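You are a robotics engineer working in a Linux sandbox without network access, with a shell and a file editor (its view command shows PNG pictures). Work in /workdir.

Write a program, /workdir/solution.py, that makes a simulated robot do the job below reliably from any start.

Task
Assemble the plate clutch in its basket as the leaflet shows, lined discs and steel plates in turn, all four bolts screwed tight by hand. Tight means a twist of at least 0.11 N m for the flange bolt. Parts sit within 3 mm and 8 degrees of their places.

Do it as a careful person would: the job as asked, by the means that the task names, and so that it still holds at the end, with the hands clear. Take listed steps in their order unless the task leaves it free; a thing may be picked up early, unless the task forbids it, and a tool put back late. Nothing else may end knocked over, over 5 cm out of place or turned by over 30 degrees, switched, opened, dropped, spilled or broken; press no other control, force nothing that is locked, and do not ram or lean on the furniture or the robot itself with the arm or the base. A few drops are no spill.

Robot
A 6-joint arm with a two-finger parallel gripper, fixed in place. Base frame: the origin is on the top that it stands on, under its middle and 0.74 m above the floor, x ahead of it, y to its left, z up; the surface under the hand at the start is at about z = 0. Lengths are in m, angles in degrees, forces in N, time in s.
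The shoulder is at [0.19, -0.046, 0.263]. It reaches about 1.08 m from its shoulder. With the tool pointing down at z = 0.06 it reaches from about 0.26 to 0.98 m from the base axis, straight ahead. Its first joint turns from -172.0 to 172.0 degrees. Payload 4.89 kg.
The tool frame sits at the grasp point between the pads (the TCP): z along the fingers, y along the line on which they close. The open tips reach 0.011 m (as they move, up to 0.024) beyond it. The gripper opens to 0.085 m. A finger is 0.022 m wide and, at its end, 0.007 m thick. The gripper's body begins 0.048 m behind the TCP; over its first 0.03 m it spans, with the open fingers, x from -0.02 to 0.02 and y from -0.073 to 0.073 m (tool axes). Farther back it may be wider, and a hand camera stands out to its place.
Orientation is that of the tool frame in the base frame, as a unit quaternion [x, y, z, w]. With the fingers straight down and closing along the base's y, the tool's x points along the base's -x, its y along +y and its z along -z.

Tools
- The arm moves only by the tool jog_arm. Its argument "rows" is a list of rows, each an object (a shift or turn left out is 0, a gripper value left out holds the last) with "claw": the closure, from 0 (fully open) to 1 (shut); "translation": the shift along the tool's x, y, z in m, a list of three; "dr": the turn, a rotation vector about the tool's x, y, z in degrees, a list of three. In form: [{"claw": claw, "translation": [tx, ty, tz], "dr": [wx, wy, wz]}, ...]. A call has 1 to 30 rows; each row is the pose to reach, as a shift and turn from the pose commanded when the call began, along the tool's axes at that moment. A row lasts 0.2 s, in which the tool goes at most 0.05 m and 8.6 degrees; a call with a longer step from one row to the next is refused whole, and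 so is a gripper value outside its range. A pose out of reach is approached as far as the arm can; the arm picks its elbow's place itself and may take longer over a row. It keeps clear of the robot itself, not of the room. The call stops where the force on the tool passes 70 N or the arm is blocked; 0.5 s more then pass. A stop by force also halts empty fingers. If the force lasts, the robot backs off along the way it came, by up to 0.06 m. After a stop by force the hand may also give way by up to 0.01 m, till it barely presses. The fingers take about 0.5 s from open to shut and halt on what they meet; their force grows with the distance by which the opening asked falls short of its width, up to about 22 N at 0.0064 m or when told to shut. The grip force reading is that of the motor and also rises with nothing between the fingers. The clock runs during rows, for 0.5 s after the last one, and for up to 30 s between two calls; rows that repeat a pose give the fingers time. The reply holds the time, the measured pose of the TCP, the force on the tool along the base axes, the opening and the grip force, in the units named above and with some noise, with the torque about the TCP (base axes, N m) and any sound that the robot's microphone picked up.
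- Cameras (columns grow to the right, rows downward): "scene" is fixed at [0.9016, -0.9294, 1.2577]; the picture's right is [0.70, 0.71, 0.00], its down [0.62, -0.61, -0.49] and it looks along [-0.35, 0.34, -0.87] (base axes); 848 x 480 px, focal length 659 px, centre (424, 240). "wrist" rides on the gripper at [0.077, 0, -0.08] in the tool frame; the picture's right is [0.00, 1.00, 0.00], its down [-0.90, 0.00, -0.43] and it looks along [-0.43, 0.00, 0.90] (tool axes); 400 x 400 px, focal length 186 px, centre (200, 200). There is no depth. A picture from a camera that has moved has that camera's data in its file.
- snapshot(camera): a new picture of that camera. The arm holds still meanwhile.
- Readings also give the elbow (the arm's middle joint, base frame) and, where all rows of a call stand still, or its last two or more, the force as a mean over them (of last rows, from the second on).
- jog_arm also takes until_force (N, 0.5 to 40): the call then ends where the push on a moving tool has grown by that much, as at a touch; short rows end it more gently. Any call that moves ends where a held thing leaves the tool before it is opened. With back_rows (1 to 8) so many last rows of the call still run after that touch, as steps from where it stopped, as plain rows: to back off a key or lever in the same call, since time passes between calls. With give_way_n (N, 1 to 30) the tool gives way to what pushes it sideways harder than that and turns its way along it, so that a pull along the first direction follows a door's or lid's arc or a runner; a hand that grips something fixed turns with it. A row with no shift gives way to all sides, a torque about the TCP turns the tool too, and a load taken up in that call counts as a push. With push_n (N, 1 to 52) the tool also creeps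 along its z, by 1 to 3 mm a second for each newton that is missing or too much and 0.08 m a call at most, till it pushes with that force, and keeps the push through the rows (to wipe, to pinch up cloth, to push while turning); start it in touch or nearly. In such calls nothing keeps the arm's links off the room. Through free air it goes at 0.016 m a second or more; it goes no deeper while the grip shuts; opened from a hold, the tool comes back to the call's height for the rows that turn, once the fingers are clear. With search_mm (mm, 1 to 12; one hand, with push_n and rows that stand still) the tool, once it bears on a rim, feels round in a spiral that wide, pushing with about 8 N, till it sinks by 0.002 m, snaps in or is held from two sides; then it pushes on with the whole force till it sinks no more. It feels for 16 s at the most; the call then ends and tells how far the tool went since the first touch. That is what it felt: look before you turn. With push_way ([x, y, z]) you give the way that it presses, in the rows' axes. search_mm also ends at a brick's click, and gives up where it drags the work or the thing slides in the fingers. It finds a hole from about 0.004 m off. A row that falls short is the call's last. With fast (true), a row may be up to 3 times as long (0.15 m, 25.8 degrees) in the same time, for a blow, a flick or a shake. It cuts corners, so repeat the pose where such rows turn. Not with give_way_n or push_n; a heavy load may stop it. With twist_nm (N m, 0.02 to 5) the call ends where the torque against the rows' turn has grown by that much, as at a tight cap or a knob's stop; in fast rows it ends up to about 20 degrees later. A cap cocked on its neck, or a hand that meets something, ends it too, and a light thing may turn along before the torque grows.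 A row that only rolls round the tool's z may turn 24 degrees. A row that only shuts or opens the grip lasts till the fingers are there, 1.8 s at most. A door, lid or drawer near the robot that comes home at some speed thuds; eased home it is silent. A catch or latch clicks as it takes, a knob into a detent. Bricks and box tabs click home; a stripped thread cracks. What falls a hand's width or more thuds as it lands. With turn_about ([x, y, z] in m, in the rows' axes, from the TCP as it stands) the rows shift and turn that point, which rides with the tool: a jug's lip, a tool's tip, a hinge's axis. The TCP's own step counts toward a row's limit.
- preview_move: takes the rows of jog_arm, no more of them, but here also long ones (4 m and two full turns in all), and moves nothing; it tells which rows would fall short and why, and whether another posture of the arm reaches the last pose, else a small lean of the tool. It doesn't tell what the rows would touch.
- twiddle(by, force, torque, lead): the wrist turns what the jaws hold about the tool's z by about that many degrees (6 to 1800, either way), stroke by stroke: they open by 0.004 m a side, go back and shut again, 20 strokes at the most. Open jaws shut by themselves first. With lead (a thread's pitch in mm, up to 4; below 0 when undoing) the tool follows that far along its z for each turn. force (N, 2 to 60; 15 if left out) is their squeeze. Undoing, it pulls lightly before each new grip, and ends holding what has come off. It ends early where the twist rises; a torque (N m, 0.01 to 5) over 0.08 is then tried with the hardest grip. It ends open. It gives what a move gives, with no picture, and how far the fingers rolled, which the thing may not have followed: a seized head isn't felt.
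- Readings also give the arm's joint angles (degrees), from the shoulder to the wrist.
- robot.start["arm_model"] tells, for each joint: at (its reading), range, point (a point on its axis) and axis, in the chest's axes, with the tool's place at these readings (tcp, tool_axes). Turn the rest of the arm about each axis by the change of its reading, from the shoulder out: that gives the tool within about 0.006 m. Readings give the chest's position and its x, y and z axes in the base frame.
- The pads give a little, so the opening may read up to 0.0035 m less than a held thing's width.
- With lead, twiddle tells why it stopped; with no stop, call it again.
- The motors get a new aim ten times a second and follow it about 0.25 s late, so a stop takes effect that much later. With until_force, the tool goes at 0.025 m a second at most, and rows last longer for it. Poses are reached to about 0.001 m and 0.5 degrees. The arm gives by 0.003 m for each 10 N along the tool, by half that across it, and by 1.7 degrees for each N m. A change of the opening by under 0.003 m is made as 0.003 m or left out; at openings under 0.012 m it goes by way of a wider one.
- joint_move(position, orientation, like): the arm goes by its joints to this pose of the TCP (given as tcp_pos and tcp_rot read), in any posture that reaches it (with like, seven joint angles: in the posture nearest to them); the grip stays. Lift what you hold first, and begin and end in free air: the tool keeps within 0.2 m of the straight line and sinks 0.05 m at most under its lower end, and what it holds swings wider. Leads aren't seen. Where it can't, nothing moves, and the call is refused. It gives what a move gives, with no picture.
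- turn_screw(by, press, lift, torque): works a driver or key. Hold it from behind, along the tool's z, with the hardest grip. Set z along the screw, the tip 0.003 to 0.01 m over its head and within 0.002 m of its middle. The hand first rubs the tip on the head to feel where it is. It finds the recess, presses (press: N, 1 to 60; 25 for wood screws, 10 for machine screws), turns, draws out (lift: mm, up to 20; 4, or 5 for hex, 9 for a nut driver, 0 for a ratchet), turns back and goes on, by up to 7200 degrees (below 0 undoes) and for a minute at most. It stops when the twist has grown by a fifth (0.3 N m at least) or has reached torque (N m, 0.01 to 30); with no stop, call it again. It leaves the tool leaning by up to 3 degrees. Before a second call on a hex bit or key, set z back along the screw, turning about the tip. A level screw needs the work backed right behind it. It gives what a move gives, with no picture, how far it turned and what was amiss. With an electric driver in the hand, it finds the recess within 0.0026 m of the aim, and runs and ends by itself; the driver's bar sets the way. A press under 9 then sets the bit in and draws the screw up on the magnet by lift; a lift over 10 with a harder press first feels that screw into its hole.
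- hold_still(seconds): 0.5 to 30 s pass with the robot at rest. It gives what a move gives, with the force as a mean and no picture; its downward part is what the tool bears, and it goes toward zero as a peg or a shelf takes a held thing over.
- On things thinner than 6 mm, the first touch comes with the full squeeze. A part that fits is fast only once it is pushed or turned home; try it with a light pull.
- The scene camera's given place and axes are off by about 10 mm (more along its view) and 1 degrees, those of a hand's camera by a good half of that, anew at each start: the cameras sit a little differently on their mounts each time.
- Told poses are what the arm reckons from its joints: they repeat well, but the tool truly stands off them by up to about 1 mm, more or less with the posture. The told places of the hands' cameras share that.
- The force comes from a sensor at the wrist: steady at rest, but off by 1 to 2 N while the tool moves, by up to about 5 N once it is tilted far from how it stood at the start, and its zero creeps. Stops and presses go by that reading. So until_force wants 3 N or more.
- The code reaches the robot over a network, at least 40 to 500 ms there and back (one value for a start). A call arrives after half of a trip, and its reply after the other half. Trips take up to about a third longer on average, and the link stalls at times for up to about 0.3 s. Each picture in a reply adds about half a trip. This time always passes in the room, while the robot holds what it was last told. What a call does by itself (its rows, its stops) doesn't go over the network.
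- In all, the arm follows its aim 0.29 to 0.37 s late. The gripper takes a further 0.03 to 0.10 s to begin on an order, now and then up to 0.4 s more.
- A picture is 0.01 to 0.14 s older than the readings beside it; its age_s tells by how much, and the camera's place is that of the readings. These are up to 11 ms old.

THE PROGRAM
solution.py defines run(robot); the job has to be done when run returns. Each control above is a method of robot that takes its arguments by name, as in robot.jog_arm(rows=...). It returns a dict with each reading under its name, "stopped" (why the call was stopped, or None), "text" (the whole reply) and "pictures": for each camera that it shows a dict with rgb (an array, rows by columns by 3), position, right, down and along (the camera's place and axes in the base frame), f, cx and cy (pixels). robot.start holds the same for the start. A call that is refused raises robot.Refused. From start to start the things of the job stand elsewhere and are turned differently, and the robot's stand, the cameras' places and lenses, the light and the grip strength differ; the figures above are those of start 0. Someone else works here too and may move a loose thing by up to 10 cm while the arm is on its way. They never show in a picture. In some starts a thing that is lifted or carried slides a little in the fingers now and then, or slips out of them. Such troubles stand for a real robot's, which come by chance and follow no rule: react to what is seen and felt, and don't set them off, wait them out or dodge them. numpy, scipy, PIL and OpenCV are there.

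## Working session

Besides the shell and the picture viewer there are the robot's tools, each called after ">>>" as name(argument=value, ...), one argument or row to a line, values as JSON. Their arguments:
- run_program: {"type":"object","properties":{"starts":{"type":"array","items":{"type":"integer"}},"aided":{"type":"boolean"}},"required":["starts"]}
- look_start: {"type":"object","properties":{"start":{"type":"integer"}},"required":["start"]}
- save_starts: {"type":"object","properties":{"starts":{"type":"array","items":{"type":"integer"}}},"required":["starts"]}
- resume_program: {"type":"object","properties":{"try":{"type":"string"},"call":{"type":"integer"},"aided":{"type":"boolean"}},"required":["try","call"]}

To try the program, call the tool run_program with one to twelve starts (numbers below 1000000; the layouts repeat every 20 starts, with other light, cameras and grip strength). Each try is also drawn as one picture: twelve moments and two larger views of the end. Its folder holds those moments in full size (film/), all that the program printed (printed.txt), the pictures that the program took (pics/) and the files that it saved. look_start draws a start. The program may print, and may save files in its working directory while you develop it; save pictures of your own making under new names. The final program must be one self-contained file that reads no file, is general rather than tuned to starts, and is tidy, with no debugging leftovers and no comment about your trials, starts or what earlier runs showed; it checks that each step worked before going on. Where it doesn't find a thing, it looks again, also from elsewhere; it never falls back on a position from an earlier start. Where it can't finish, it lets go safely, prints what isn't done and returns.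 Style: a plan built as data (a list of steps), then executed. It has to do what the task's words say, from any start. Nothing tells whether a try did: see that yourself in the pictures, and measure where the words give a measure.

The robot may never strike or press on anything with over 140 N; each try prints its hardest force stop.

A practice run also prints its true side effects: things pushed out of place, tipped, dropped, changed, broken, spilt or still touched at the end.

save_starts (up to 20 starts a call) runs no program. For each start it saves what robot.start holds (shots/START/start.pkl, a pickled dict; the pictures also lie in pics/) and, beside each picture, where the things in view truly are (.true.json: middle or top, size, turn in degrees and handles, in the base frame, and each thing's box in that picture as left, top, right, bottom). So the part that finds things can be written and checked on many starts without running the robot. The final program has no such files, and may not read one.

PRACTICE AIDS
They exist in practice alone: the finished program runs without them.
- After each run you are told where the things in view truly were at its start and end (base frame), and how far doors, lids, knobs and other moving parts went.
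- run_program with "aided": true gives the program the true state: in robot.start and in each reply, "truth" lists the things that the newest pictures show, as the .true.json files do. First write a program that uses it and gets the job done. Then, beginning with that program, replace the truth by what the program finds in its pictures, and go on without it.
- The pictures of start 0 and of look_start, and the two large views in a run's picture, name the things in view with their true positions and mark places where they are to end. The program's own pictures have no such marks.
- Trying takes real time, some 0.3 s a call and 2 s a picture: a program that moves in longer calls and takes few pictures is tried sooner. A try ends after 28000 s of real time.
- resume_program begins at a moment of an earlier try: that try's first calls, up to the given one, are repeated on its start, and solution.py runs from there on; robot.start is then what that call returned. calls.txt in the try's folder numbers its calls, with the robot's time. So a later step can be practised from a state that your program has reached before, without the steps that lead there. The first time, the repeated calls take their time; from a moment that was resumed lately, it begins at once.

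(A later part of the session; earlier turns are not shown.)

```bash
cd /workdir; cat dev/lg.sh; for s in 145; do echo == $s; grep -v SNAP runs/040_start$s/log.txt | sed -n '/STEP centre washer/,$p' | grep -v '^[0-9]* preview' | awk 'NR>10' | cut -c1-200 | grep -v '# things' | head -150; done
```

```text
#!/bin/bash
# lg.sh run step-name-pattern [lines] : log from that step on
grep -A${3:-40} -m1 "$2" /workdir/runs/$1/log.txt | grep -v 'preview every\|SNAP' | sed 's/stopped in row [0-9]*: the force on the tool changed.*/TOUCH/; s/  */ /g' | cut -c1-${4:-170}
== 145
# take centre washer [ 546.9 -379.9   21.    -0.1    0.     0. ] awk 0.0 side 0 tilt 0 room 10.0
30 t55 14 [ 545.7 -379.    73.5] s0 l0 j129 F [-0.1, -0.4, 0.3] Tz 0.02 w47.2 g0
# confirm [ 546.7 -379.4   21.    -0.1    0.     0. ] err [-0.3  0.6  0. ] yaw -90.1 tilt 0
32 t56 1 [ 546.5 -379.9   73.8] s0 l0 j129 F [-0.1, -0.2, 0.0] Tz 0.01 w47.2 g0
33 t59 8 until=4.0 [ 546.7 -379.8   38.2] s0 l0 j129 F [0.1, -0.6, 0.0] Tz 0.02 w47.2 g0
34 t61 2 [ 546.6 -379.7   38.2] s0 l0 j129 F [-0.3, -0.8, 0.2] Tz 0.0 w38.2 g23
35 t64 6 [ 546.6 -379.3  164.8] s0 l0 j129 F [-0.6, -0.8, -0.5] Tz -0.01 w38.2 g23
# insert centre washer [   0.1    0.    17.2    0.3   -0.2 -179.9]
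37 t66 9 [ 347.3 -414.9  138.9] s0 l0 j109 F [-0.4, -0.5, -0.3] Tz 0.02 w38.2 g22
38 t68 2 [ 357.1 -425.1  143.1] s0 l0 j110 F [-0.5, -0.1, -0.1] Tz 0.0 w38.2 g22
# DROP centre washer off 14
39 t69 2 [ 357.1 -425.1  143.1] s0 l0 j110 F [-0.5, -0.2, 0.2] Tz 0.0 w47.9 g0
PRINT centre washer: dropped on purpose
40 t71 1 [ 357.2 -425.   164.9] s0 l0 j110 F [-0.4, -0.5, -0.2] Tz 0.0 w47.9 g0
41 t73 7 [ 270.  -414.8  124.7] s0 l0 j100 F [-0.4, -0.6, -0.1] Tz 0.02 w50.8 g0
# check False [([0.353, -0.42, 0.061], 57)] []
# search basket
43 t76 7 [ 270.  -414.9  125.1] s-0 l0 j100 F [-0.3, -0.2, 0.6] Tz 0.01 w50.8 g0
45 t78 6 [ 310.5 -463.6  139.7] s-0 l0 j104 F [-0.4, -0.2, 0.0] Tz 0.01 w50.8 g0
47 t81 5 [ 310.  -364.8  139.9] s-0 l0 j107 F [0.2, -0.7, 0.0] Tz 0.0 w50.8 g0
# astray [(array([ 352.4, -419.5,   60.2,   -0. ,   48.1,   31.6]), 0.76, 'err [-0.6  0.5 -0.8] yaw -77.0 tilt 57')] [([0.353, -0.42, 0.061], 57)]
# take centre washer [ 352.4 -419.5   60.2   -0.    48.1   31.6] awk 2.4 side -40 tilt 12 room 10.0
50 t98 13 [ 356.3 -422.6  111.7] s-40 l12 j153 F [0.7, -0.5, 0.5] Tz 0.0 w46.8 g0
51 t100 8 until=4.0 [ 355.6 -422.5   76.1] s-40 l12 j153 F [0.6, -0.7, 0.4] Tz 0.0 w46.8 g0
52 t102 2 [ 355.5 -422.5   76.8] s-40 l12 j153 F [0.5, -0.5, 0.2] Tz -0.01 w37.4 g18
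53 t104 4 [ 355.8 -422.6  164.7] s-40 l12 j153 F [0.1, -0.5, -0.1] Tz -0.03 w37.4 g17
# insert centre washer [  -0.8    0.    17.1  -33.6  -38.4 -158. ]
PRINT centre washer: the hand has no room to put the centre washer in
54 t105 1 [ 355.8 -422.4  165. ] s-40 l12 j153 F [0.5, -0.9, -0.4] Tz -0.03 w37.4 g18
55 t106 2 [ 352.  -393.6  178.9] s-40 l12 j154 F [0.2, -0.5, 0.1] Tz -0.03 w37.4 g19
# DROP centre washer off 29
56 t108 2 [ 352.  -393.7  178.8] s-40 l12 j154 F [0.4, -0.5, 0.1] Tz -0.01 w49.0 g0
# lay down
PRINT centre washer: there is no room to lay the centre washer down
57 t109 1 [ 352.  -393.7  178.8] s-40 l12 j154 F [0.5, -0.5, 0.0] Tz -0.02 w49.0 g0
# abandon
58 t111 6 [ 355.5 -422.3  111.6] s-40 l12 j153 F [0.3, -0.7, 0.6] Tz -0.03 w49.0 g0
59 t114 7 until=3.0 [ 355.7 -422.8   76.7] s-40 l12 j153 F [0.0, -0.8, 0.3] Tz -0.03 w49.0 g0
60 t116 4 [ 355.7 -422.8   76.8] s-40 l12 j153 F [0.1, -1.0, 0.3] Tz -0.03 w49.0 g0
61 t117 2 [ 355.8 -423.   140.1] s-40 l12 j153 F [0.5, -0.7, -0.3] Tz -0.03 w49.0 g0
62 t120 10 [ 270.6 -414.9  124.8] s-0 l0 j100 F [0.0, -0.6, -0.1] Tz 0.01 w49.0 g0
# check False [([0.337, -0.374, 0.046], 0)] []
# survey 2
64 t121 1 [ 270.7 -414.5  164.6] s-0 l0 j100 F [-0.1, -0.6, -0.2] Tz -0.01 w49.0 g0
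65 t124 9 [ 300.6 -714.5  188.2] s0 l0 j98 F [-0.3, -0.5, -0.2] Tz 0.01 w85.3 g0
67 t127 7 [ 299.9 -514.2  190.6] s-0 l0 j102 F [-0.3, -0.9, -0.1] Tz 0.0 w85.3 g0
69 t130 7 [ 300.3 -314.6  189.9] s0 l0 j107 F [-0.4, -0.7, -0.1] Tz 0.0 w85.3 g0
71 t132 7 [ 301.3 -114.9  189.9] s-0 l0 j125 F [-0.4, -1.0, 0.0] Tz 0.0 w85.3 g0
73 t135 6 [ 470.8 -113.7  190.1] s-0 l0 j146 F [-0.6, -0.4, -0.1] Tz 0.01 w85.3 g0
75 t138 7 [ 470.6 -315.6  190.4] s-0 l0 j128 F [-0.1, -0.4, 0.1] Tz -0.01 w85.3 g0
77 t140 7 [ 471.  -514.6  189.6] s-0 l0 j117 F [-0.1, -0.4, -0.4] Tz 0.0 w85.3 g0
79 t143 7 [ 469.7 -715.3  189.6] s-0 l0 j110 F [-0.1, -0.5, 0.1] Tz 0.01 w85.3 g0
# search basket
81 t155 13 [ 270.4 -413.8  124.6] s0 l0 j100 F [-0.1, -0.4, 0.1] Tz 0.02 w50.4 g0
83 t157 6 [ 310.3 -464.9  139.9] s-0 l0 j104 F [-0.7, -0.3, 0.1] Tz 0.02 w50.4 g0
85 t160 5 [ 309.9 -363.9  140.3] s-0 l0 j107 F [-0.1, -0.6, 0.0] Tz 0.0 w50.4 g0
# astray [(array([ 336.8, -373.4,   46.5,   -0. ,    0. ,    0. ]), 0.66, 'err [-0.2  0.6  0.5] yaw -79.0 tilt 0')] [([0.337, -0.374, 0.046], 0)]
# take centre washer [ 336.8 -373.4   46.5   -0.     0.     0. ] awk 2.0 side 105 tilt 52 room 2.3
88 t182 29 [ 340.2 -387.5  103.6] s105 l52 j2 F [4.3, -1.3, 0.5] Tz 0.39 w45.4 g0
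89 t185 7 until=4.0 [ 340.7 -387.    68.6] s105 l52 j2 F [4.2, -1.1, 0.3] Tz 0.38 w45.4 g0
90 t186 4 until=3.0 [ 340.6 -387.    67. ] s105 l52 j2 F [3.8, -1.2, 0.8] Tz 0.35 w45.4 g0 stopped in row 4: the force on the tool changed by as much as was aske
91 t188 2 [ 340.8 -387.1   67.4] s105 l52 j2 F [5.1, -1.5, 2.0] Tz 0.34 w40.3 g0
92 t189 2 [ 341.  -387.5   67.6] s105 l52 j2 F [3.9, -1.6, 1.8] Tz 0.35 w36.7 g8
93 t191 2 [ 341.  -387.6   67.6] s105 l52 j2 F [3.7, -1.5, 4.1] Tz 0.33 w36.7 g17
94 t192 4 [ 340.8 -387.2  122.6] s105 l52 j2 F [4.1, -1.2, 0.0] Tz 0.36 w31.3 g0 stopped in row 3: the held thing left the tool; the commanded pose is 
PRINT centre washer: the part slipped out of the fingers
95 t193 2 [ 341.2 -387.2  165.4] s105 l52 j2 F [4.7, -1.5, -0.2] Tz 0.4 w31.3 g0
96 t200 26 [ 270.4 -414.2  125.2] s0 l0 j100 F [-0.2, -0.7, 0.1] Tz 0.01 w50.0 g0
# check False [([0.344, -0.372, 0.046], 0)] []
# survey 2
98 t201 1 [ 270.5 -413.8  164.9] s-0 l0 j100 F [-0.2, -0.2, -0.3] Tz 0.01 w50.0 g0
99 t204 9 [ 298.8 -714.3  189.8] s0 l0 j98 F [-0.4, -0.2, -0.3] Tz -0.01 w85.3 g0
101 t207 7 [ 300.9 -514.4  189.8] s-0 l0 j102 F [-0.4, -1.0, 0.0] Tz -0.01 w85.3 g0
103 t209 7 [ 300.4 -314.9  190. ] s0 l0 j108 F [-0.2, -0.9, -0.2] Tz 0.0 w85.3 g0
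105 t212 7 [ 300.9 -114.2  189.5] s0 l0 j124 F [0.1, -0.9, 0.0] Tz 0.0 w85.3 g0
107 t215 6 [ 471.4 -115.6  188.2] s-1 l0 j147 F [-0.7, -0.5, -0.2] Tz 0.0 w85.3 g0
109 t217 7 [ 470.5 -314.8  190.9] s-0 l0 j128 F [-0.3, -0.2, 0.2] Tz 0.0 w85.3 g0
111 t220 7 [ 470.8 -515.1  189.6] s-0 l0 j117 F [-0.5, -0.4, 0.0] Tz 0.0 w85.3 g0
113 t223 7 [ 470.  -714.6  190.5] s-0 l0 j111 F [-0.2, -0.3, -0.3] Tz -0.01 w85.3 g0
# search basket
115 t236 13 [ 269.2 -415.2  125.5] s-0 l0 j100 F [-0.5, -1.0, 0.4] Tz 0.0 w50.0 g0
117 t238 6 [ 310.6 -463.7  139.6] s-0 l0 j104 F [-0.6, -0.4, 0.1] Tz 0.01 w50.0 g0
119 t241 5 [ 310.2 -365.   139.9] s-0 l0 j107 F [-0.4, -0.9, -0.1] Tz 0.0 w50.0 g0
# astray [(array([ 344.5, -371.8,   46.5,    0. ,    0. ,    0. ]), 0.56, 'err [0.5 0.2 0.5] yaw -78.0 tilt 0')] [([0.344, -0.372, 0.046], 0)]
# take centre washer [ 344.5 -371.8   46.5    0.     0.     0. ] awk 2.0 side 95 tilt 52 room 1.7
122 t260 27 [ 345.5 -386.1  103.3] s95 l52 j7 F [4.7, -1.5, 0.2] Tz 0.48 w45.4 g0
123 t262 7 until=4.0 [ 345.5 -386.    69. ] s95 l52 j7 F [4.3, -1.4, 0.1] Tz 0.43 w45.4 g0
124 t264 4 until=3.0 [ 345.6 -386.1   67. ] s95 l52 j7 F [4.3, -0.9, 0.7] Tz 0.43 w45.4 g0 stopped in row 4: the force on the tool changed by as much as was aske
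125 t266 2 [ 345.5 -386.3   67.4] s95 l52 j7 F [4.1, -1.6, 1.9] Tz 0.46 w40.3 g0
126 t268 2 [ 346.1 -386.2   67. ] s95 l52 j7 F [4.3, -1.3, 0.1] Tz 0.42 w45.7 g0
127 t269 2 [ 345.9 -386.5   67.7] s95 l52 j7 F [4.1, -0.9, 4.0] Tz 0.44 w36.7 g18
128 t271 4 [ 345.6 -385.9  164.7] s95 l52 j7 F [4.6, -1.0, -0.5] Tz 0.44 w36.4 g17
# insert centre washer [ -7.5   0.   24.7  93.1   4.1 128.3]
130 t273 24 [ 346.1 -385.8  165.1] s95 l27 j11 F [2.2, -0.9, -0.2] Tz 0.1 w31.3 g0 stopped in row 4: the held thing left the tool; the commanded pose is 
PRINT centre washer: the part slipped out of the fingers
131 t274 1 [ 346.  -385.6  164.9] s95 l27 j11 F [2.2, -0.7, 0.0] Tz 0.11 w31.3 g0
132 t278 17 [ 270.6 -414.5  124.8] s0 l0 j100 F [-0.3, -0.8, 0.4] Tz 0.01 w50.0 g0
# check False [([0.346, -0.38, 0.046], 0)] []
# survey 2
134 t280 1 [ 270.4 -414.   165.1] s0 l0 j100 F [-0.3, -0.9, -0.3] Tz -0.01 w50.0 g0
135 t283 9 [ 298.  -713.8  190.4] s-0 l0 j99 F [-0.3, -0.3, 0.0] Tz 0.01 w85.3 g0
137 t285 7 [ 299.5 -515.3  190.3] s-0 l0 j101 F [-0.1, -0.9, -0.1] Tz 0.0 w85.3 g0
139 t288 7 [ 301.  -314.   190.2] s0 l0 j108 F [-0.1, -0.5, 0.0] Tz 0.0 w85.3 g0
141 t291 7 [ 300.8 -113.9  190. ] s0 l0 j125 F [-0.1, -0.8, -0.2] Tz 0.0 w85.3 g0
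143 t293 6 [ 471.4 -115.8  190.3] s-1 l0 j147 F [-0.1, -0.7, -0.1] Tz 0.0 w85.3 g0
145 t296 7 [ 470.9 -315.3  189.7] s-0 l0 j127 F [-0.3, -0.2, -0.2] Tz 0.01 w85.3 g0
147 t299 7 [ 470.2 -515.3  189.7] s-0 l0 j117 F [0.0, -0.6, 0.0] Tz 0.01 w85.3 g0
149 t302 7 [ 469.8 -713.7  189.9] s-0 l0 j111 F [-0.3, -0.3, 0.0] Tz 0.01 w85.3 g0
# search basket
151 t314 13 [ 270.2 -415.3  124.6] s-0 l0 j100 F [0.0, -0.4, 0.3] Tz 0.01 w50.0 g0
153 t317 6 [ 310.1 -464.5  139.9] s-0 l0 j104 F [-0.4, -0.3, 0.4] Tz 0.01 w50.0 g0
155 t319 5 [ 310.2 -364.3  140.2] s-0 l0 j107 F [-0.2, -0.9, 0.3] Tz 0.01 w50.0 g0
# astray [(array([ 345.6, -379.6,   46.5,   -0. ,    0. ,    0. ]), 0.66, 'err [-0.4  0.4  0.5] yaw -86.0 tilt 0')] [([0.346, -0.38, 0.046], 0)]
# take centre washer [ 345.6 -379.6   46.5   -0.     0.     0. ] awk 0.2 side 95 tilt 45 room 3.4
158 t338 26 [ 346.  -388.2  105.6] s95 l45 j8 F [3.9, -0.9, 0.4] Tz 0.35 w45.4 g0
159 t340 1 [ 346.6 -387.2  105.7] s95 l45 j8 F [3.9, -1.0, 0.2] Tz 0.35 w45.4 g0
160 t342 8 until=4.0 [ 346.9 -387.3   69.7] s95 l45 j8 F [3.6, -1.1, 0.5] Tz 0.31 w45.4 g0
161 t344 4 until=3.0 [ 346.7 -387.4   68.1] s95 l45 j8 F [3.7, -0.8, 1.2] Tz 0.34 w45.4 g0 stopped in row 4: the force on the tool changed by as much as was aske
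162 t345 2 [ 346.7 -387.9   68.5] s95 l45 j8 F [3.6, -0.6, 3.6] Tz 0.34 w40.3 g0
163 t347 2 [ 347.1 -387.3   68.9] s95 l45 j8 F [3.3, -0.8, 4.4] Tz 0.33 w37.4 g22
164 t348 2 [ 347.1 -387.3   68.9] s95 l45 j8 F [3.1, -0.9, 4.3] Tz 0.3 w37.4 g22
165 t350 3 [ 420.5 -400.1   74.4] s95 l45 j14 F [-18.2, -0.3, 6.1] Tz 0.05 w37.4 g21
# DROP centre washer off 81
166 t352 2 [ 419.5 -400.    73.9] s95 l45 j14 F [0.2, -1.9, -1.0] Tz 0.32 w49.0 g0
PRINT centre washer: dropped on purpose
167 t354 4 [ 424.  -401.   163.6] s95 l45 j12 F [3.3, -1.1, 0.2] Tz 0.28 w48.2 g0
168 t360 23 [ 274.9 -416.4  119.7] s0 l1 j100 F [-0.6, -0.5, 0.4] Tz 0.0 w48.2 g0
# check False [] []
# search basket
170 t362 7 [ 270.4 -413.7  125.1] s0 l0 j100 F [-0.4, -0.2, 0.2] Tz 0.02 w48.2 g0
172 t365 6 [ 309.8 -464.9  139.9] s-0 l0 j104 F [-0.4, -0.6, 0.0] Tz -0.01 w48.2 g0
174 t367 5 [ 309.9 -364.4  140.1] s0 l0 j106 F [-0.5, -1.2, -0.2] Tz 0.0 w48.2 g0
# astray [] []
# survey 3
176 t384 15 [ 287.9 -814.9  187.9] s-0 l1 j97 F [0.0, -0.5, 0.1] Tz 0.01 w85.3 g0
178 t387 7 [ 290.1 -613.8  189.1] s0 l0 j99 F [0.0, -0.8, 0.4] Tz 0.0 w85.3 g0
180 t390 7 [ 291.2 -414.8  189.9] s-0 l0 j103 F [-0.1, -0.6, 0.0] Tz 0.0 w85.3 g0
182 t393 7 [ 290.8 -214.8  190.1] s-0 l0 j112 F [0.0, -0.9, 0.2] Tz 0.0 w85.3 g0
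184 t396 7 [324. -16. 189.] s0 l0 j146 F [-0.1, -0.7, 0.1] Tz -0.02 w85.3 g0
186 t398 4 [401.1 -14.3 189.7] s0 l0 j154 F [0.0, -0.6, -0.1] Tz 0.0 w85.3 g0
188 t400 7 [ 400.1 -214.9  190.6] s-0 l0 j129 F [0.0, -0.1, 0.2] Tz 0.0 w85.3 g0
190 t403 7 [ 400.5 -414.7  190.2] s0 l0 j115 F [0.0, -0.1, 0.0] Tz -0.01 w85.3 g0
192 t406 7 [ 399.  -614.3  189.3] s-0 l0 j108 F [0.2, -0.3, 0.4] Tz 0.01 w85.3 g0
194 t409 7 [ 399.  -815.7  190.1] s-0 l0 j104 F [0.2, -0.2, 0.2] Tz -0.01 w85.3 g0
196 t411 5 [ 472.  -812.7  189.3] s-0 l0 j108 F [-0.2, -0.8, -0.1] Tz 0.0 w85.3 g0 out of reach, approached as far as the arm can: row 3 (row 3: joint 3 
PRINT centre washer: the arm fell short of a pose
197 t412 1 [ 471.7 -813.1  189.5] s-0 l0 j108 F [-0.1, -0.5, -0.1] Tz -0.01 w85.3 g0
198 t416 14 [ 268.8 -415.   124.9] s-0 l0 j100 F [-0.3, -0.5, 0.4] Tz 0.0 w50.4 g0
# check False [] []
# search basket
```

```bash
cd /workdir; for s in 141 143 147 155 149; do echo == $s; awk '/^# take/{p=1} /^# insert |^PRINT|^# check/{print; p=0; next} /^# astray|^# DROP|^# lay/{print; next} p&&/g[1-9]|stopped|# take/{print}' runs/040_start$s/log.txt | sed 's/stopped in row [0-9]*: the force on the tool changed.*/TOUCH/; s/  */ /g' | cut -c1-150 | head -60; done
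```

```text
== 141
# check True [] []
# take centre washer [ 496.6 -380.5 21. 0. 0. 0. ] awk 0.0 side 0 tilt 0 room 10.0
34 t63 2 [ 496.7 -380.3 37.9] s0 l0 j125 F [0.0, 0.6, 0.3] Tz 0.02 w38.1 g23
35 t65 6 [ 497.1 -380.4 165.4] s0 l0 j126 F [-0.7, -0.1, -1.0] Tz 0.01 w38.1 g22
# insert centre washer [ -0.4 0. 16.9 0.1 -0.1 -179.9]
# DROP centre washer off 40
PRINT centre washer: dropped on purpose
# check False [([0.338, -0.414, 0.046], 0)] []
# astray [(array([ 336.3, -414.3, 46.5, 0. , 0. , 0. ]), 0.78, 'err [-1.7 -0.3 0.5] yaw -90.0 tilt 0')] [([0.338, -0.414, 0.046], 0)]
# take centre washer [ 336.3 -414.3 46.5 0. 0. 0. ] awk 1.2 side 0 tilt 52 room 3.1
53 t108 4 until=3.0 [ 323.7 -415.1 67.8] s0 l52 j76 F [0.1, 0.6, -0.7] Tz -0.08 w44.9 g0 the forearm leant on something, up to 4 N hardest press of ba
55 t111 2 [ 323.4 -415.2 68.5] s0 l52 j76 F [0.7, 0.2, -0.4] Tz -0.01 w36.7 g8 hardest press of base, trunk or arm so far: 40 N
56 t112 2 [ 323.3 -415.3 68.5] s0 l52 j76 F [1.0, 0.0, 2.0] Tz 0.03 w36.7 g22 hardest press of base, trunk or arm so far: 40 N
57 t114 4 [ 323.2 -414.6 165.2] s-0 l52 j76 F [0.5, 0.5, -2.6] Tz -0.08 w36.7 g22 hardest press of base, trunk or arm so far: 40 N
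# insert centre washer [ -9.3 0. 23.8 -0. -52. -180. ]
# DROP centre washer off 26
PRINT centre washer: dropped on purpose
# check False [([0.274, -0.393, 0.047], 2)] []
# astray [(array([ 273.1, -392.9, 46.5, 0. , 0. , 0. ]), 0.82, 'err [-0.9 0.1 -0.5] yaw 154.0 tilt 2')] [([0.274, -0.393, 0.047], 2)]
# take centre washer [ 273.1 -392.9 46.5 0. 0. 0. ] awk 0.2 side 130 tilt 45 room 4.4
77 t170 4 until=3.0 [ 278.2 -399.2 68.5] s130 l45 j-15 F [0.6, -0.8, 0.1] Tz -0.01 w44.9 g0 hardest press of base, trunk or arm so far: 40 N TOUCH
79 t174 2 [ 278. -398.7 69.3] s130 l45 j-15 F [0.8, -0.8, 3.5] Tz 0.0 w38.1 g23 hardest press of base, trunk or arm so far: 40 N
80 t176 2 [ 278. -398.8 69.3] s130 l45 j-15 F [0.7, -0.4, 3.2] Tz 0.02 w38.1 g23 hardest press of base, trunk or arm so far: 40 N
81 t177 4 [ 277.7 -398.6 164.8] s130 l45 j-15 F [1.4, -1.5, -0.4] Tz 0.01 w38.1 g23 hardest press of base, trunk or arm so far: 40 N
# insert centre washer [-10.7 0. 21.6 120.6 27. 142.5]
# DROP centre washer off 94
PRINT centre washer: dropped on purpose
# check False [] []
# astray [] []
PRINT centre washer: no centre washer is within reach
# check False [] []
PRINT centre washer: no centre washer is within reach
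PRINT CRASH ution.py", line 1945, in new
== 143
# check True [] []
# take centre washer [ 498.1 -380.2 21. -0.1 0. 0. ] awk 0.0 side 0 tilt 0 room 10.0
34 t54 2 [ 498.2 -379.5 38.3] s0 l0 j126 F [0.2, -0.2, 0.2] Tz 0.01 w38.0 g24
35 t56 6 [ 498.1 -379.1 165.5] s0 l0 j126 F [0.5, -0.4, -1.0] Tz -0.02 w38.0 g23
# insert centre washer [ -0.3 0. 17.3 0.1 0.2 -180. ]
# DROP centre washer off 39
PRINT centre washer: dropped on purpose
# check False [([0.258, -0.415, 0.046], 0)] []
# astray [(array([ 259.1, -414.6, 46.5, 0. , 0. , 0. ]), 0.9, 'err [1.1 0.4 0.5] yaw -90.0 tilt 0')] [([0.258, -0.415, 0.046], 0)]
# take centre washer [ 259.1 -414.6 46.5 0. 0. 0. ] awk 0.8 side -180 tilt 52 room 2.7
53 t97 4 until=3.0 [ 269.4 -414.7 67.1] s180 l52 j-46 F [1.7, -0.1, 0.7] Tz 0.07 w44.7 g0 TOUCH
54 t98 2 [ 269.5 -414.6 67.3] s180 l52 j-46 F [2.0, 0.1, 1.4] Tz -0.01 w41.2 g1
55 t99 2 [ 269.7 -414.6 67.6] s180 l52 j-46 F [1.7, -0.3, 0.9] Tz 0.06 w37.7 g3
56 t101 2 [ 269.7 -414.6 67.6] s180 l52 j-46 F [1.1, 0.0, 3.9] Tz 0.01 w37.7 g17
57 t102 4 [ 269.8 -414.2 165.4] s180 l52 j-46 F [1.8, 0.2, -1.2] Tz 0.1 w37.7 g18
# insert centre washer [ -10.2 0. 21.3 179.7 52.2 -180. ]
PRINT centre washer: the part slipped out of the fingers
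# check False [([0.318, -0.444, 0.046], 0)] []
# astray [(array([ 318.6, -444.2, 46.5, 0. , 0. , 0. ]), 0.9, 'err [ 0.6 -0.2 0.5] yaw -36.0 tilt 0')] [([0.318, -0.444, 0.046], 0)]
# take centre washer [ 318.6 -444.2 46.5 0. 0. 0. ] awk 0.2 side -55 tilt 45 room 3.1
89 t174 4 until=3.0 [ 314. -437.3 68.1] s-55 l45 j157 F [0.7, 0.0, 1.6] Tz -0.07 w44.7 g0 TOUCH
91 t177 2 [ 314.1 -438.3 69.2] s-55 l45 j157 F [0.5, -0.8, 3.3] Tz 0.01 w37.7 g23
92 t178 2 [ 314.1 -438.3 69.2] s-55 l45 j157 F [0.5, -0.5, 3.8] Tz -0.02 w37.7 g24
93 t180 2 [ 288.5 -414.1 70.2] s-55 l45 j153 F [2.7, 1.5, 0.7] Tz -0.1 w31.9 g1 stopped in row 2: the held thing left the tool; the commanded pose is 
PRINT centre washer: the part slipped out of the fingers
# check False [([0.316, -0.443, 0.046], 0)] []
# astray [(array([ 316.1, -443.1, 46.5, -0. , 0. , 0. ]), 0.91, 'err [ 0.1 -0.1 0.5] yaw -42.0 tilt 0')] [([0.316, -0.443, 0.046], 0)]
# take centre washer [ 316.1 -443.1 46.5 -0. 0. 0. ] awk 0.8 side -60 tilt 45 room 5.8
125 t245 2 [ 311.8 -434.8 69. ] s-60 l45 j163 F [-0.3, -0.1, 1.8] Tz 0.01 w37.1 g2
126 t246 2 [ 311.8 -434.6 69.3] s-60 l45 j163 F [0.6, 0.2, 2.2] Tz -0.04 w37.1 g16
127 t248 4 [ 311.2 -434.4 117.5] s-60 l45 j163 F [1.1, 0.5, 0.0] Tz -0.15 w31.3 g0 stopped in row 3: the held thing left the tool; the commanded pose 
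PRINT centre washer: the part slipped out of the fingers
# check False [([0.314, -0.447, 0.046], 0)] []
# astray [(array([ 314.7, -446.6, 46.5, 0. , 0. , 0. ]), 0.89, 'err [0.7 0.4 0.5] yaw -43.0 tilt 0')] [([0.314, -0.447, 0.046], 0)]
# take centre washer [ 314.7 -446.6 46.5 0. 0. 0. ] awk 0.8 side -55 tilt 45 room 2.9
157 t312 5 until=3.0 [ 309.1 -438. 68.4] s-55 l45 j156 F [0.2, -0.2, 1.5] Tz -0.02 w45.2 g0 TOUCH
158 t314 2 [ 308.9 -438. 68.8] s-55 l45 j156 F [-0.2, -0.8, 3.0] Tz -0.03 w40.3 g1
159 t315 2 [ 308.8 -438.3 68.9] s-55 l45 j156 F [0.4, -0.1, 1.1] Tz -0.03 w37.7 g3 stopped in row 2: the held thing left the tool; the commanded pose 
160 t316 2 [ 308.8 -438.3 69. ] s-55 l45 j156 F [0.4, 0.1, 0.4] Tz -0.05 w37.7 g2
161 t318 2 [ 308.8 -438.3 69.6] s-55 l45 j156 F [0.7, -0.2, 3.4] Tz -0.02 w36.5 g19
162 t319 4 [ 308.8 -437.9 110.5] s-55 l45 j156 F [0.3, 0.2, -0.2] Tz -0.05 w31.3 g0 stopped in row 2: the held thing left the tool; the commanded pose
PRINT centre washer: the part slipped out of the fingers
# check False [([0.313, -0.451, 0.046], 0)] []
# astray [(array([ 313.5, -451.1, 46.5, 0. , 0. , 0. ]), 0.8, 'err [ 0.5 -0.1 0.5] yaw -49.0 tilt 0')] [([0.313, -0.451, 0.046], 0)]
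# take centre washer [ 313.5 -451.1 46.5 0. 0. 0. ] awk 1.5 side -65 tilt 45 room 2.8
197 t388 2 [ 308.5 -440.6 69.2] s-65 l45 j168 F [0.6, 1.2, 5.1] Tz -0.06 w36.5 g9
198 t389 2 [ 308.4 -439.5 71.3] s-65 l45 j168 F [0.0, 4.2, 8.6] Tz -0.05 w28.1 g1
PRINT centre washer: the fingers do not hold the centre washer
# check False [([0.314, -0.453, 0.046], 0)] []
# astray [(array([ 314.5, -453.2, 46.5, 0. , 0. , 0. ]), 0.82, 'err [ 0.5 -0.2 0.5] yaw -45.0 tilt 0')] [([0.314, -0.453, 0.046], 0)]
# take centre washer [ 314.5 -453.2 46.5 0. 0. 0. ] awk 1.5 side -65 tilt 45 room 0.8
230 t451 8 until=4.0 [ 309.6 -443.3 82.9] s-65 l45 j168 F [0.5, 0.2, 0.0] Tz -0.08 w45.2 g0 TOUCH
PRINT centre washer: the fingers met something on the way to the centre washer
# check False [([0.314, -0.453, 0.046], 0)] []
# astray [(array([ 314.7, -453.1, 46.5, 0. , 0. , 0. ]), 0.83, 'err [ 0.7 -0.1 0.5] yaw -45.0 tilt 0')] [([0.314, -0.453, 0.046], 0)]
# take centre washer [ 314.7 -453.1 46.5 0. 0. 0. ] awk 1.5 side -65 tilt 45 room 0.9
262 t511 8 until=4.0 [ 310.2 -442.7 84. ] s-65 l45 j168 F [0.7, 0.3, 0.0] Tz -0.12 w45.2 g0 TOUCH
PRINT centre washer: the fingers met something on the way to the centre washer
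# check False [([0.314, -0.453, 0.046], 0)] []
PRINT LEFT ['centre washer'] time 521.1
== 147
# check True [] []
# take centre washer [ 546.5 -378.7 21. -0.1 0. 0. ] awk 0.0 side 0 tilt 0 room 10.0
34 t52 2 [ 546.5 -378.9 38.1] s0 l0 j130 F [0.4, 0.2, 0.3] Tz 0.01 w38.0 g26
35 t54 6 [ 546.3 -378.6 165.2] s0 l0 j130 F [0.5, -0.2, -1.0] Tz 0.01 w38.0 g26
# insert centre washer [ -0.2 0. 17.1 0.2 -0. -180. ]
# DROP centre washer off 32
PRINT centre washer: dropped on purpose
# check False [([0.326, -0.438, 0.047], 2)] []
# astray [(array([ 325.6, -436.4, 46.5, 0. , 0. , 0. ]), 0.86, 'err [-0.4 1.6 -0.5] yaw -90.0 tilt 2')] [([0.326, -0.438, 0.047], 2)]
# take centre washer [ 325.6 -436.4 46.5 0. 0. 0. ] awk 0.2 side -140 tilt 45 room 4.1
53 t96 4 until=3.0 [ 332. -431.1 68.2] s-140 l45 j-95 F [-4.8, -1.4, -1.3] Tz 0.32 w44.8 g0 TOUCH
55 t99 2 [ 331.6 -431.2 68.7] s-140 l45 j-95 F [-5.0, -1.8, 1.0] Tz 0.24 w37.6 g31
56 t100 2 [ 331.7 -431.2 68.7] s-140 l45 j-95 F [-4.8, -1.8, 0.8] Tz 0.23 w37.6 g20
57 t102 4 [ 331.6 -431.2 164.8] s-140 l45 j-95 F [-4.4, -1.9, -2.2] Tz 0.24 w37.6 g20
# insert centre washer [ -10.1 0. 21.4 -130.2 33. -147.3]
# DROP centre washer off 15
PRINT centre washer: dropped on purpose
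# check False [([0.359, -0.41, 0.061], 52)] []
# astray [(array([ 358.1, -409.6, 60. , -0. , 47.2, -16.2]), 0.69, 'err [-0.9 0.4 -1. ] yaw 19.0 tilt 52')] [([0.359, -0.41, 0.061], 52)]
# take centre washer [ 358.1 -409.6 60. -0. 47.2 -16.2] awk 2.2 side 20 tilt 0 room 10.0
74 t144 2 [ 358.5 -410.3 77.1] s20 l0 j91 F [0.1, -0.5, -0.4] Tz 0.02 w37.6 g23
75 t146 4 [ 358.2 -409.7 165.1] s20 l0 j91 F [-0.1, 0.0, -0.4] Tz -0.01 w37.6 g23
# insert centre washer [ -0.2 0. 17.1 19.8 -47.4 164.3]
PRINT centre washer: the hand has no room to put the centre washer in
# DROP centre washer off 64
# lay down
PRINT centre washer: there is no room to lay the centre washer down
# check False [] []
# take centre washer [ 442.7 -502.8 13. -0.1 0. 0. ] awk 2.0 side -165 tilt 38 room 2.5
108 t199 4 until=3.0 [ 451.2 -500.7 35.6] s-165 l38 j-62 F [-2.6, -1.8, -1.1] Tz -0.01 w45.2 g0 TOUCH
110 t202 2 [ 451. -500.3 36.3] s-165 l38 j-61 F [-2.1, -1.2, 0.3] Tz -0.03 w37.3 g3 stopped in row 2: the held thing left the tool; the commanded pose
111 t203 2 [ 451. -500.3 36.3] s-165 l38 j-61 F [-2.7, -1.5, -1.7] Tz -0.01 w37.3 g2
112 t204 2 [ 451. -500.3 36.4] s-165 l38 j-61 F [-2.7, -1.8, -1.5] Tz -0.04 w37.3 g20
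113 t206 6 [ 450.7 -500.1 165.8] s-165 l38 j-62 F [-2.3, -1.2, -1.9] Tz 0.02 w31.1 g0 stopped in row 6: the held thing left the tool; the commanded po
PRINT centre washer: the part slipped out of the fingers
# check False [] []
# take centre washer [ 445.6 -500.1 13. -0.1 0. 0. ] awk 0.8 side 35 tilt 38 room 0.5
145 t254 7 until=4.0 [ 441.9 -503.9 41.2] s36 l38 j61 F [2.8, -0.6, 1.9] Tz 0.1 w45.2 g0 TOUCH
PRINT centre washer: the fingers met something on the way to the centre washer
# check False [] []
# take centre washer [ 445.6 -500. 13. -0.1 0. 0. ] awk 0.8 side -165 tilt 38 room 1.7
179 t305 4 until=3.0 [ 451.6 -499.5 35.8] s-165 l38 j-61 F [-2.2, -1.9, -0.8] Tz -0.05 w45.2 g1 TOUCH
181 t308 2 [ 451.3 -499.7 36.3] s-165 l38 j-62 F [-1.1, -0.9, 1.2] Tz -0.02 w38.0 g19
182 t309 2 [ 451.3 -499.7 36.3] s-165 l38 j-62 F [-1.1, -0.7, 1.3] Tz -0.01 w38.0 g19
183 t311 6 [ 451.2 -499.1 164.9] s-165 l38 j-61 F [-2.3, -2.0, -2.3] Tz -0.07 w38.0 g19
# insert centre washer [ -10.4 0. 21.4 -161.1 36.4 -168.6]
# check True [([0.347, -0.415, 0.047], 0)] []
# take splined centre [ 516.7 -483.5 32. -0.2 0. 0. ] awk 0.0 side -0 tilt 0 room 10.0
201 t343 2 [ 516.5 -484.4 44.6] s-0 l0 j122 F [0.6, -0.4, 0.9] Tz 0.04 w27.5 g33
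202 t344 5 [ 516.6 -483.7 165.4] s-0 l0 j122 F [1.5, 0.1, -2.6] Tz -0.01 w27.5 g33
# insert splined centre [ 0. 0. 12.6 -0.3 -0. 179.9]
# DROP splined centre off 1
PRINT splined centre: dropped on purpose
# check False [([0.339, -0.415, 0.083], 19)] []
# astray [(array([ 338.5, -414.3, 82.7, 0.4, -18.2, -0.1]), 0.73, 'err [-0.5 0.7 -0.3] yaw 0.4 tilt 19')] [([0.339, -0.415, 0.083], 19)]
# take splined centre [ 338.5 -414.3 82.7 0.4 -18.2 -0.1] awk 0.0 side 0 tilt 18 room 9.9
220 t373 2 [ 335.1 -414.6 93.9] s1 l18 j99 F [0.7, -0.9, 1.9] Tz -0.06 w27.5 g33
221 t374 3 [ 335.1 -413.6 165.4] s1 l18 j99 F [0.4, 1.1, -1.4] Tz -0.06 w27.5 g32
# insert splined centre [ -0.3 0. 11.7 0.3 0.1 179.9]
# DROP splined centre off 125
== 155
# check True [] []
# take centre washer [ 546.1 -328.7 21. 0.4 0. 0. ] awk 0.0 side 0 tilt 0 room 10.0
34 t56 2 [ 546.7 -329.2 38.1] s0 l0 j132 F [-0.2, -0.5, 1.0] Tz 0.0 w38.1 g40
35 t58 6 [ 546.5 -329.3 164.5] s0 l0 j132 F [0.1, 0.0, 0.4] Tz 0.01 w38.1 g40
# insert centre washer [ 0.2 0. 17.1 -0. 0.3 179.9]
# DROP centre washer off 1
PRINT centre washer: dropped on purpose
# check False [([0.354, -0.373, 0.061], 54)] []
# astray [(array([ 353.7, -371.7, 59.9, 0. , 42.7, 36. ]), 0.74, 'err [-0.3 1.3 -1.1] yaw -95.0 tilt 54')] [([0.354, -0.373, 0.061], 54)]
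# take centre washer [ 353.7 -371.7 59.9 0. 42.7 36. ] awk 2.5 side -45 tilt 0 room 10.0
52 t94 2 [ 353.8 -371.9 76.3] s-45 l0 j157 F [-0.2, 0.3, 0.7] Tz 0.01 w37.5 g40
53 t96 4 [ 353.6 -371.6 164.9] s-45 l0 j157 F [0.3, 0.1, 0.6] Tz -0.02 w37.5 g40
# insert centre washer [ -0.3 0. 16.4 -45.1 -42.9 -144.1]
PRINT centre washer: the hand has no room to put the centre washer in
# DROP centre washer off 14
# lay down
PRINT centre washer: there is no room to lay the centre washer down
# check False [([0.351, -0.395, 0.047], 2)] []
# astray [(array([ 350.2, -393.4, 46.5, 0. , 0. , 0. ]), 0.88, 'err [-0.8 1.6 -0.5] yaw -107.0 tilt 2')] [([0.351, -0.395, 0.047], 2)]
# take centre washer [ 350.2 -393.4 46.5 0. 0. 0. ] awk 0.2 side -90 tilt 45 room 4.1
91 t177 4 until=3.0 [ 349.9 -385.4 68. ] s-90 l45 j-157 F [0.3, -0.9, 0.9] Tz 0.01 w45.3 g0 TOUCH
93 t180 2 [ 350.3 -386.1 68.7] s-90 l46 j-157 F [0.6, -1.2, 3.0] Tz 0.02 w37.5 g10
94 t181 2 [ 350.2 -386.1 68.7] s-90 l45 j-157 F [0.6, -0.8, 3.8] Tz -0.03 w37.5 g38
95 t183 4 [ 349.9 -385.4 164.7] s-90 l45 j-157 F [0.3, -1.2, -0.2] Tz 0.0 w37.5 g38
# insert centre washer [ -10.6 0. 20.8 -89.8 -0.2 -134.8]
# DROP centre washer off 95
PRINT centre washer: dropped on purpose
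# check False [] []
# astray [] []
# take centre washer [ 440.3 -341.1 13. 0.4 0. 0. ] awk 0.2 side -175 tilt 45 room 6.2
146 t279 5 until=3.0 [ 449.1 -341.1 35.9] s-175 l45 j-37 F [-2.2, -0.1, 1.8] Tz 0.0 w45.3 g1 TOUCH
147 t280 2 [ 449.3 -341. 36.3] s-175 l45 j-37 F [-1.6, 0.4, 2.8] Tz 0.02 w40.3 g1
148 t281 2 [ 449.7 -340.7 36.4] s-175 l45 j-37 F [-2.0, 0.6, 1.8] Tz 0.07 w37.5 g5
149 t283 2 [ 450. -340.6 36.7] s-175 l45 j-37 F [-2.7, 1.4, 5.1] Tz 0.05 w37.5 g36
150 t285 6 [ 449.2 -341.1 165. ] s-175 l45 j-37 F [-2.0, 0.8, 0.8] Tz 0.1 w37.5 g35
# insert centre washer [ -10.4 0. 23.2 -173.3 45.1 -175.1]
PRINT centre washer: the part slipped out of the fingers
# check False [] []
# take centre washer [ 487. -377.4 15.3 0.4 -4.5 -7.2] awk 2.0 side -75 tilt 52 room 3.3
180 t338 5 until=3.0 [ 483.4 -363.2 34.1] s-75 l52 j-160 F [0.6, -0.6, 1.0] Tz -0.01 w45.3 g0 TOUCH
182 t341 2 [ 483.3 -363.2 34.8] s-75 l52 j-160 F [0.3, -0.7, 1.5] Tz -0.02 w37.2 g2
183 t342 2 [ 483.2 -363.2 34.8] s-75 l52 j-160 F [0.5, -0.3, 3.6] Tz -0.06 w37.2 g36
184 t344 6 [ 483.2 -363.4 164.7] s-75 l52 j-160 F [1.4, -0.4, 0.2] Tz -0.12 w37.2 g36
# insert centre washer [ -6.3 0. 23.6 -77.4 -8.7 -136.6]
PRINT centre washer: the part slipped out of the fingers
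# check False [] []
PRINT centre washer: no centre washer is within reach
# check False [] []
PRINT centre washer: no centre washer is within reach
PRINT CRASH ution.py", line 1945, in new
== 149
# check True [] []
# take centre washer [ 497.7 -379.3 21. -0.6 0. 0. ] awk 0.0 side 0 tilt 0 room 10.0
33 t57 2 [ 497.3 -379.8 37.8] s-0 l0 j126 F [0.0, -0.4, 0.9] Tz 0.0 w38.0 g31
34 t59 6 [ 497. -379.4 165. ] s-0 l0 j126 F [0.2, -0.1, -0.2] Tz -0.02 w38.0 g32
# insert centre washer [ 0. 0. 16.8 0.2 0. 179.7]
# DROP centre washer off 1
PRINT centre washer: dropped on purpose
# check False [([0.275, -0.381, 0.046], 180)] []
# astray [(array([ 275.7, -380.1, 46.5, 0. , 0. , 0. ]), 0.79, 'err [0.7 0.9 0.5] yaw 21.0 tilt 180')] [([0.275, -0.381, 0.046], 180)]
# take centre washer [ 275.7 -380.1 46.5 0. 0. 0. ] awk 1.2 side 120 tilt 52 room 2.6
51 t101 5 until=3.0 [ 282.8 -391.1 67.2] s120 l52 j-8 F [3.0, -1.8, -0.6] Tz 0.22 w44.7 g0 TOUCH
53 t104 2 [ 282.8 -391.3 67.8] s120 l52 j-8 F [3.0, -2.4, 0.2] Tz 0.17 w37.2 g8
54 t105 2 [ 282.8 -391.3 67.8] s120 l52 j-8 F [2.7, -1.7, 2.6] Tz 0.17 w37.2 g24
55 t107 4 [ 282.8 -391. 165.1] s120 l52 j-8 F [2.5, -2.4, -1.7] Tz 0.13 w37.2 g24
# insert centre washer [ -8.7 0. 23.5 109.4 23.3 132. ]
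PRINT centre washer: the part slipped out of the fingers
# check False [([0.277, -0.382, 0.046], 0)] []
# astray [(array([ 277. , -381.7, 46.5, -0. , 0. , 0. ]), 0.79, 'err [-0. 0.3 0.5] yaw -142.0 tilt 0')] [([0.277, -0.382, 0.046], 0)]
# take centre washer [ 277. -381.7 46.5 -0. 0. 0. ] awk 0.8 side 120 tilt 52 room 2.9
88 t182 5 until=3.0 [ 282.3 -390.9 67.2] s120 l52 j-8 F [2.7, -2.5, -0.5] Tz 0.15 w45.1 g0 TOUCH
90 t185 2 [ 282.5 -391.1 67.7] s120 l52 j-8 F [3.2, -2.1, -0.2] Tz 0.19 w37.6 g8
91 t187 2 [ 282.5 -391.2 67.7] s120 l52 j-8 F [2.5, -1.6, 2.8] Tz 0.15 w37.6 g30
92 t188 2 [ 289.1 -375.5 74.9] s120 l52 j-7 F [-0.2, -16.6, -7.0] Tz -0.02 w37.6 g31
# DROP centre washer off 21
PRINT centre washer: dropped on purpose
# check False [([0.283, -0.368, 0.046], 0)] []
# astray [(array([ 283.6, -367. , 46.5, -0. , 0. , 0. ]), 0.7, 'err [0.6 1. 0.5] yaw -142.0 tilt 0')] [([0.283, -0.368, 0.046], 0)]
# take centre washer [ 283.6 -367. 46.5 -0. 0. 0. ] awk 0.2 side -165 tilt 45 room 2.0
106 t230 8 until=4.0 [ 291.4 -365.3 102.7] s-165 l45 j-62 F [2.6, -0.8, 2.6] Tz -0.23 w45.6 g0 TOUCH
PRINT centre washer: the fingers met something on the way to the centre washer
# check False [([0.283, -0.368, 0.046], 0)] []
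# astray [(array([ 283.2, -367. , 46.5, 0. , 0. , 0. ]), 0.69, 'err [0.2 1. 0.5] yaw -142.0 tilt 0')] [([0.283, -0.368, 0.046], 0)]
# take centre washer [ 283.2 -367. 46.5 0. 0. 0. ] awk 0.2 side 15 tilt 45 room 2.2
137 t296 8 until=4.0 [ 277.8 -371.7 117. ] s15 l45 j55 F [-0.5, -0.4, -0.1] Tz 0.06 w45.1 g0 the forearm leant on something, up to 76 N hardest press 
PRINT centre washer: the fingers met something on the way to the centre washer
# check False [([0.283, -0.368, 0.046], 0)] []
# astray [(array([ 283.3, -367.1, 46.5, 0. , 0. , 0. ]), 0.69, 'err [0.3 0.9 0.5] yaw -142.0 tilt 0')] [([0.283, -0.368, 0.046], 0)]
# take centre washer [ 283.3 -367.1 46.5 0. 0. 0. ] awk 1.2 side 15 tilt 52 room 1.6
165 t353 17 [ 267.8 -376.2 129.6] s15 l52 j46 F [0.0, -0.3, -0.1] Tz 0.06 w45.1 g0 the forearm leant on something, up to 72 N hardest press of base, t
PRINT centre washer: the arm was stopped (stopped in row 17: the arm was blocked (forearm on something outside); the commanded pose is now the measure
# check False [([0.283, -0.368, 0.046], 0)] []
# astray [(array([ 283.3, -367.1, 46.5, 0. , 0. , 0. ]), 0.69, 'err [0.3 0.9 0.5] yaw -142.0 tilt 0')] [([0.283, -0.368, 0.046], 0)]
# take centre washer [ 283.3 -367.1 46.5 0. 0. 0. ] awk 1.2 side 15 tilt 52 room 1.6
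176 t381 17 [ 268.6 -376.4 128.7] s16 l52 j46 F [-0.2, -0.1, -0.3] Tz 0.03 w45.1 g0 the forearm leant on something, up to 72 N hardest press of base, 
PRINT centre washer: the arm was stopped (stopped in row 17: the arm was blocked (forearm on something outside); the commanded pose is now the measure
# check False [([0.283, -0.368, 0.046], 0)] []
# astray [(array([ 283.4, -366.9, 46.5, 0. , 0. , 0. ]), 0.69, 'err [0.4 1.1 0.5] yaw -142.0 tilt 0')] [([0.283, -0.368, 0.046], 0)]
# take centre washer [ 283.4 -366.9 46.5 0. 0. 0. ] awk 1.2 side 15 tilt 52 room 1.6
187 t412 17 [ 269.6 -375.4 130. ] s15 l52 j47 F [-0.3, -0.5, -0.1] Tz 0.08 w45.1 g0 the forearm leant on something, up to 71 N hardest press of base, 
PRINT centre washer: the arm was stopped (stopped in row 17: the arm was blocked (forearm on something outside); the commanded pose is now the measure
# check False [([0.283, -0.368, 0.046], 0)] []
PRINT LEFT ['centre washer'] time 420.5
```

```bash
cd /workdir; for f in runs/0[0-3]*/log.txt; do n=$(echo $f | cut -d/ -f2); [ ${n:0:3} -le 031 ] && grep -H -B1 'slipped\|left the tool' $f | grep -v PRINT | grep 'left the tool' | cut -c1-140; done | head -40; grep -l . runs/0[0-3]*/log.txt | wc -l
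```

```text
runs/005_start0/log.txt:102 b p [ 347.9 -364.8  127.9] F [-0.3, 0.7, -0.6] T [-0.08, -0.06, 0.02] w 68.4 g 0.0 stopped in row 2: the held th
runs/023_start102/log.txt:187 t322 5 [ 289.1 -204.7  127.1] s1 l0 j111 F [0.5, 0.4, -0.2] Tz -0.02 w0.0 g20 stopped in row 4: the held thing
runs/024_start116/log.txt:18 t28 3 [ 507.1 -154.8   42.4] s0 l1 j144 F [0.4, -0.7, 1.7] Tz -0.01 w64.8 g0 stopped in row 3: the held thing l
runs/024_start117/log.txt:19 t34 3 [ 406.4 -204.4   40. ] s60 l0 j70 F [0.2, 0.0, -0.3] Tz 0.02 w63.9 g0 stopped in row 3: the held thing le
runs/025_start103/log.txt:27 t48 3 [ 457.3 -203.2   83.7] s120 l0 j15 F [0.3, 1.0, -0.2] Tz -0.03 w83.3 g0 stopped in row 3: the held thing 
runs/025_start103/log.txt:98 t184 3 [ 455.8 -201.    89.5] s60 l0 j76 F [0.0, 0.3, -0.2] Tz -0.04 w76.2 g0 stopped in row 3: the held thing 
runs/025_start103/log.txt:116 t217 3 [ 456.3 -202.7   78.5] s-60 l0 j-165 F [0.2, 0.8, 0.6] Tz -0.03 w83.6 g0 stopped in row 3: the held thi
runs/025_start116/log.txt:153 t257 3 [ 507.1 -153.9   86. ] s-60 l0 j-156 F [-0.3, -0.2, -0.6] Tz -0.02 w83.6 g0 stopped in row 3: the held 
runs/025_start117/log.txt:58 t110 3 [ 408.1 -203.9   86.5] s120 l0 j10 F [-0.1, -0.3, -0.4] Tz 0.0 w81.3 g0 stopped in row 3: the held thing
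runs/025_start117/log.txt:123 t239 3 [ 406.9 -203.3   37.1] s-0 l1 j130 F [0.6, -0.3, 0.7] Tz -0.01 w63.6 g0 stopped in row 3: the held thin
runs/025_start117/log.txt:162 t315 3 [ 412.7 -206.    67.1] s0 l0 j131 F [0.7, 0.2, -0.5] Tz -0.01 w76.5 g0 stopped in row 2: the held thing
runs/025_start117/log.txt:173 t333 3 [ 407.6 -204.6   37.9] s60 l0 j70 F [0.7, 0.4, -0.2] Tz 0.01 w63.6 g0 stopped in row 3: the held thing 
runs/025_start117/log.txt:180 t345 3 [ 424.4 -206.3   87.8] s120 l0 j12 F [0.3, 0.3, -1.0] Tz -0.02 w83.1 g0 stopped in row 3: the held thin
runs/026_start117/log.txt:101 t189 2 [ 450.6 -383.6   43.5] s59 l0 j62 F [1.3, -0.2, 1.8] Tz 0.01 w29.7 g0 stopped in row 2: the held thing 
runs/030_start100/log.txt:24 t594 5 push_=6.0 searc=3 [ 342.7 -411.1  109.5] s120 l89 j-0 F [1.7, -0.4, -0.9] Tz 0.2 w0.0 g21 the tool went 
runs/031_start125/log.txt:39 t76 11 until=3.0 [ 346.8 -415.4   91.2] s-0 l0 j109 F [-0.7, 0.2, 0.2] Tz 0.02 w30.4 g0 stopped in row 11: the 
runs/031_start125/log.txt:251 t424 13 [ 408.9 -277.6  165.1] s1 l0 j123 F [-0.3, 0.8, 0.7] Tz 0.04 w0.0 g20 heard: thud stopped in row 6: th
runs/031_start129/log.txt:382 t558 30 [ 288.3 -450.8  165.2] s120 l90 j0 F [-3.6, 3.4, 0.9] Tz -0.15 w0.0 g26 stopped in row 30: the held th
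runs/031_start131/log.txt:163 t278 5 [380.7 -35.6 133.2] s61 l0 j88 F [0.3, 0.2, -0.6] Tz -0.02 w0.0 g19 stopped in row 4: the held thing le
runs/031_start133/log.txt:408 t630 2 [ 474.4 -304.4   38.6] s-12 l8 j144 F [0.8, -0.3, 0.4] Tz 0.0 w13.7 g0 stopped in row 2: the held thing
runs/031_start137/log.txt:34 t76 5 [ 447.2 -379.2  164.4] s-0 l0 j121 F [0.7, 1.1, -0.2] Tz -0.01 w30.4 g0 stopped in row 5: the held thing 
runs/031_start137/log.txt:203 t415 5 [ 232.4 -111.7  165. ] s-16 l20 j141 F [0.6, 0.5, 0.1] Tz 0.03 w0.0 g20 stopped in row 5: the held thin
79
```

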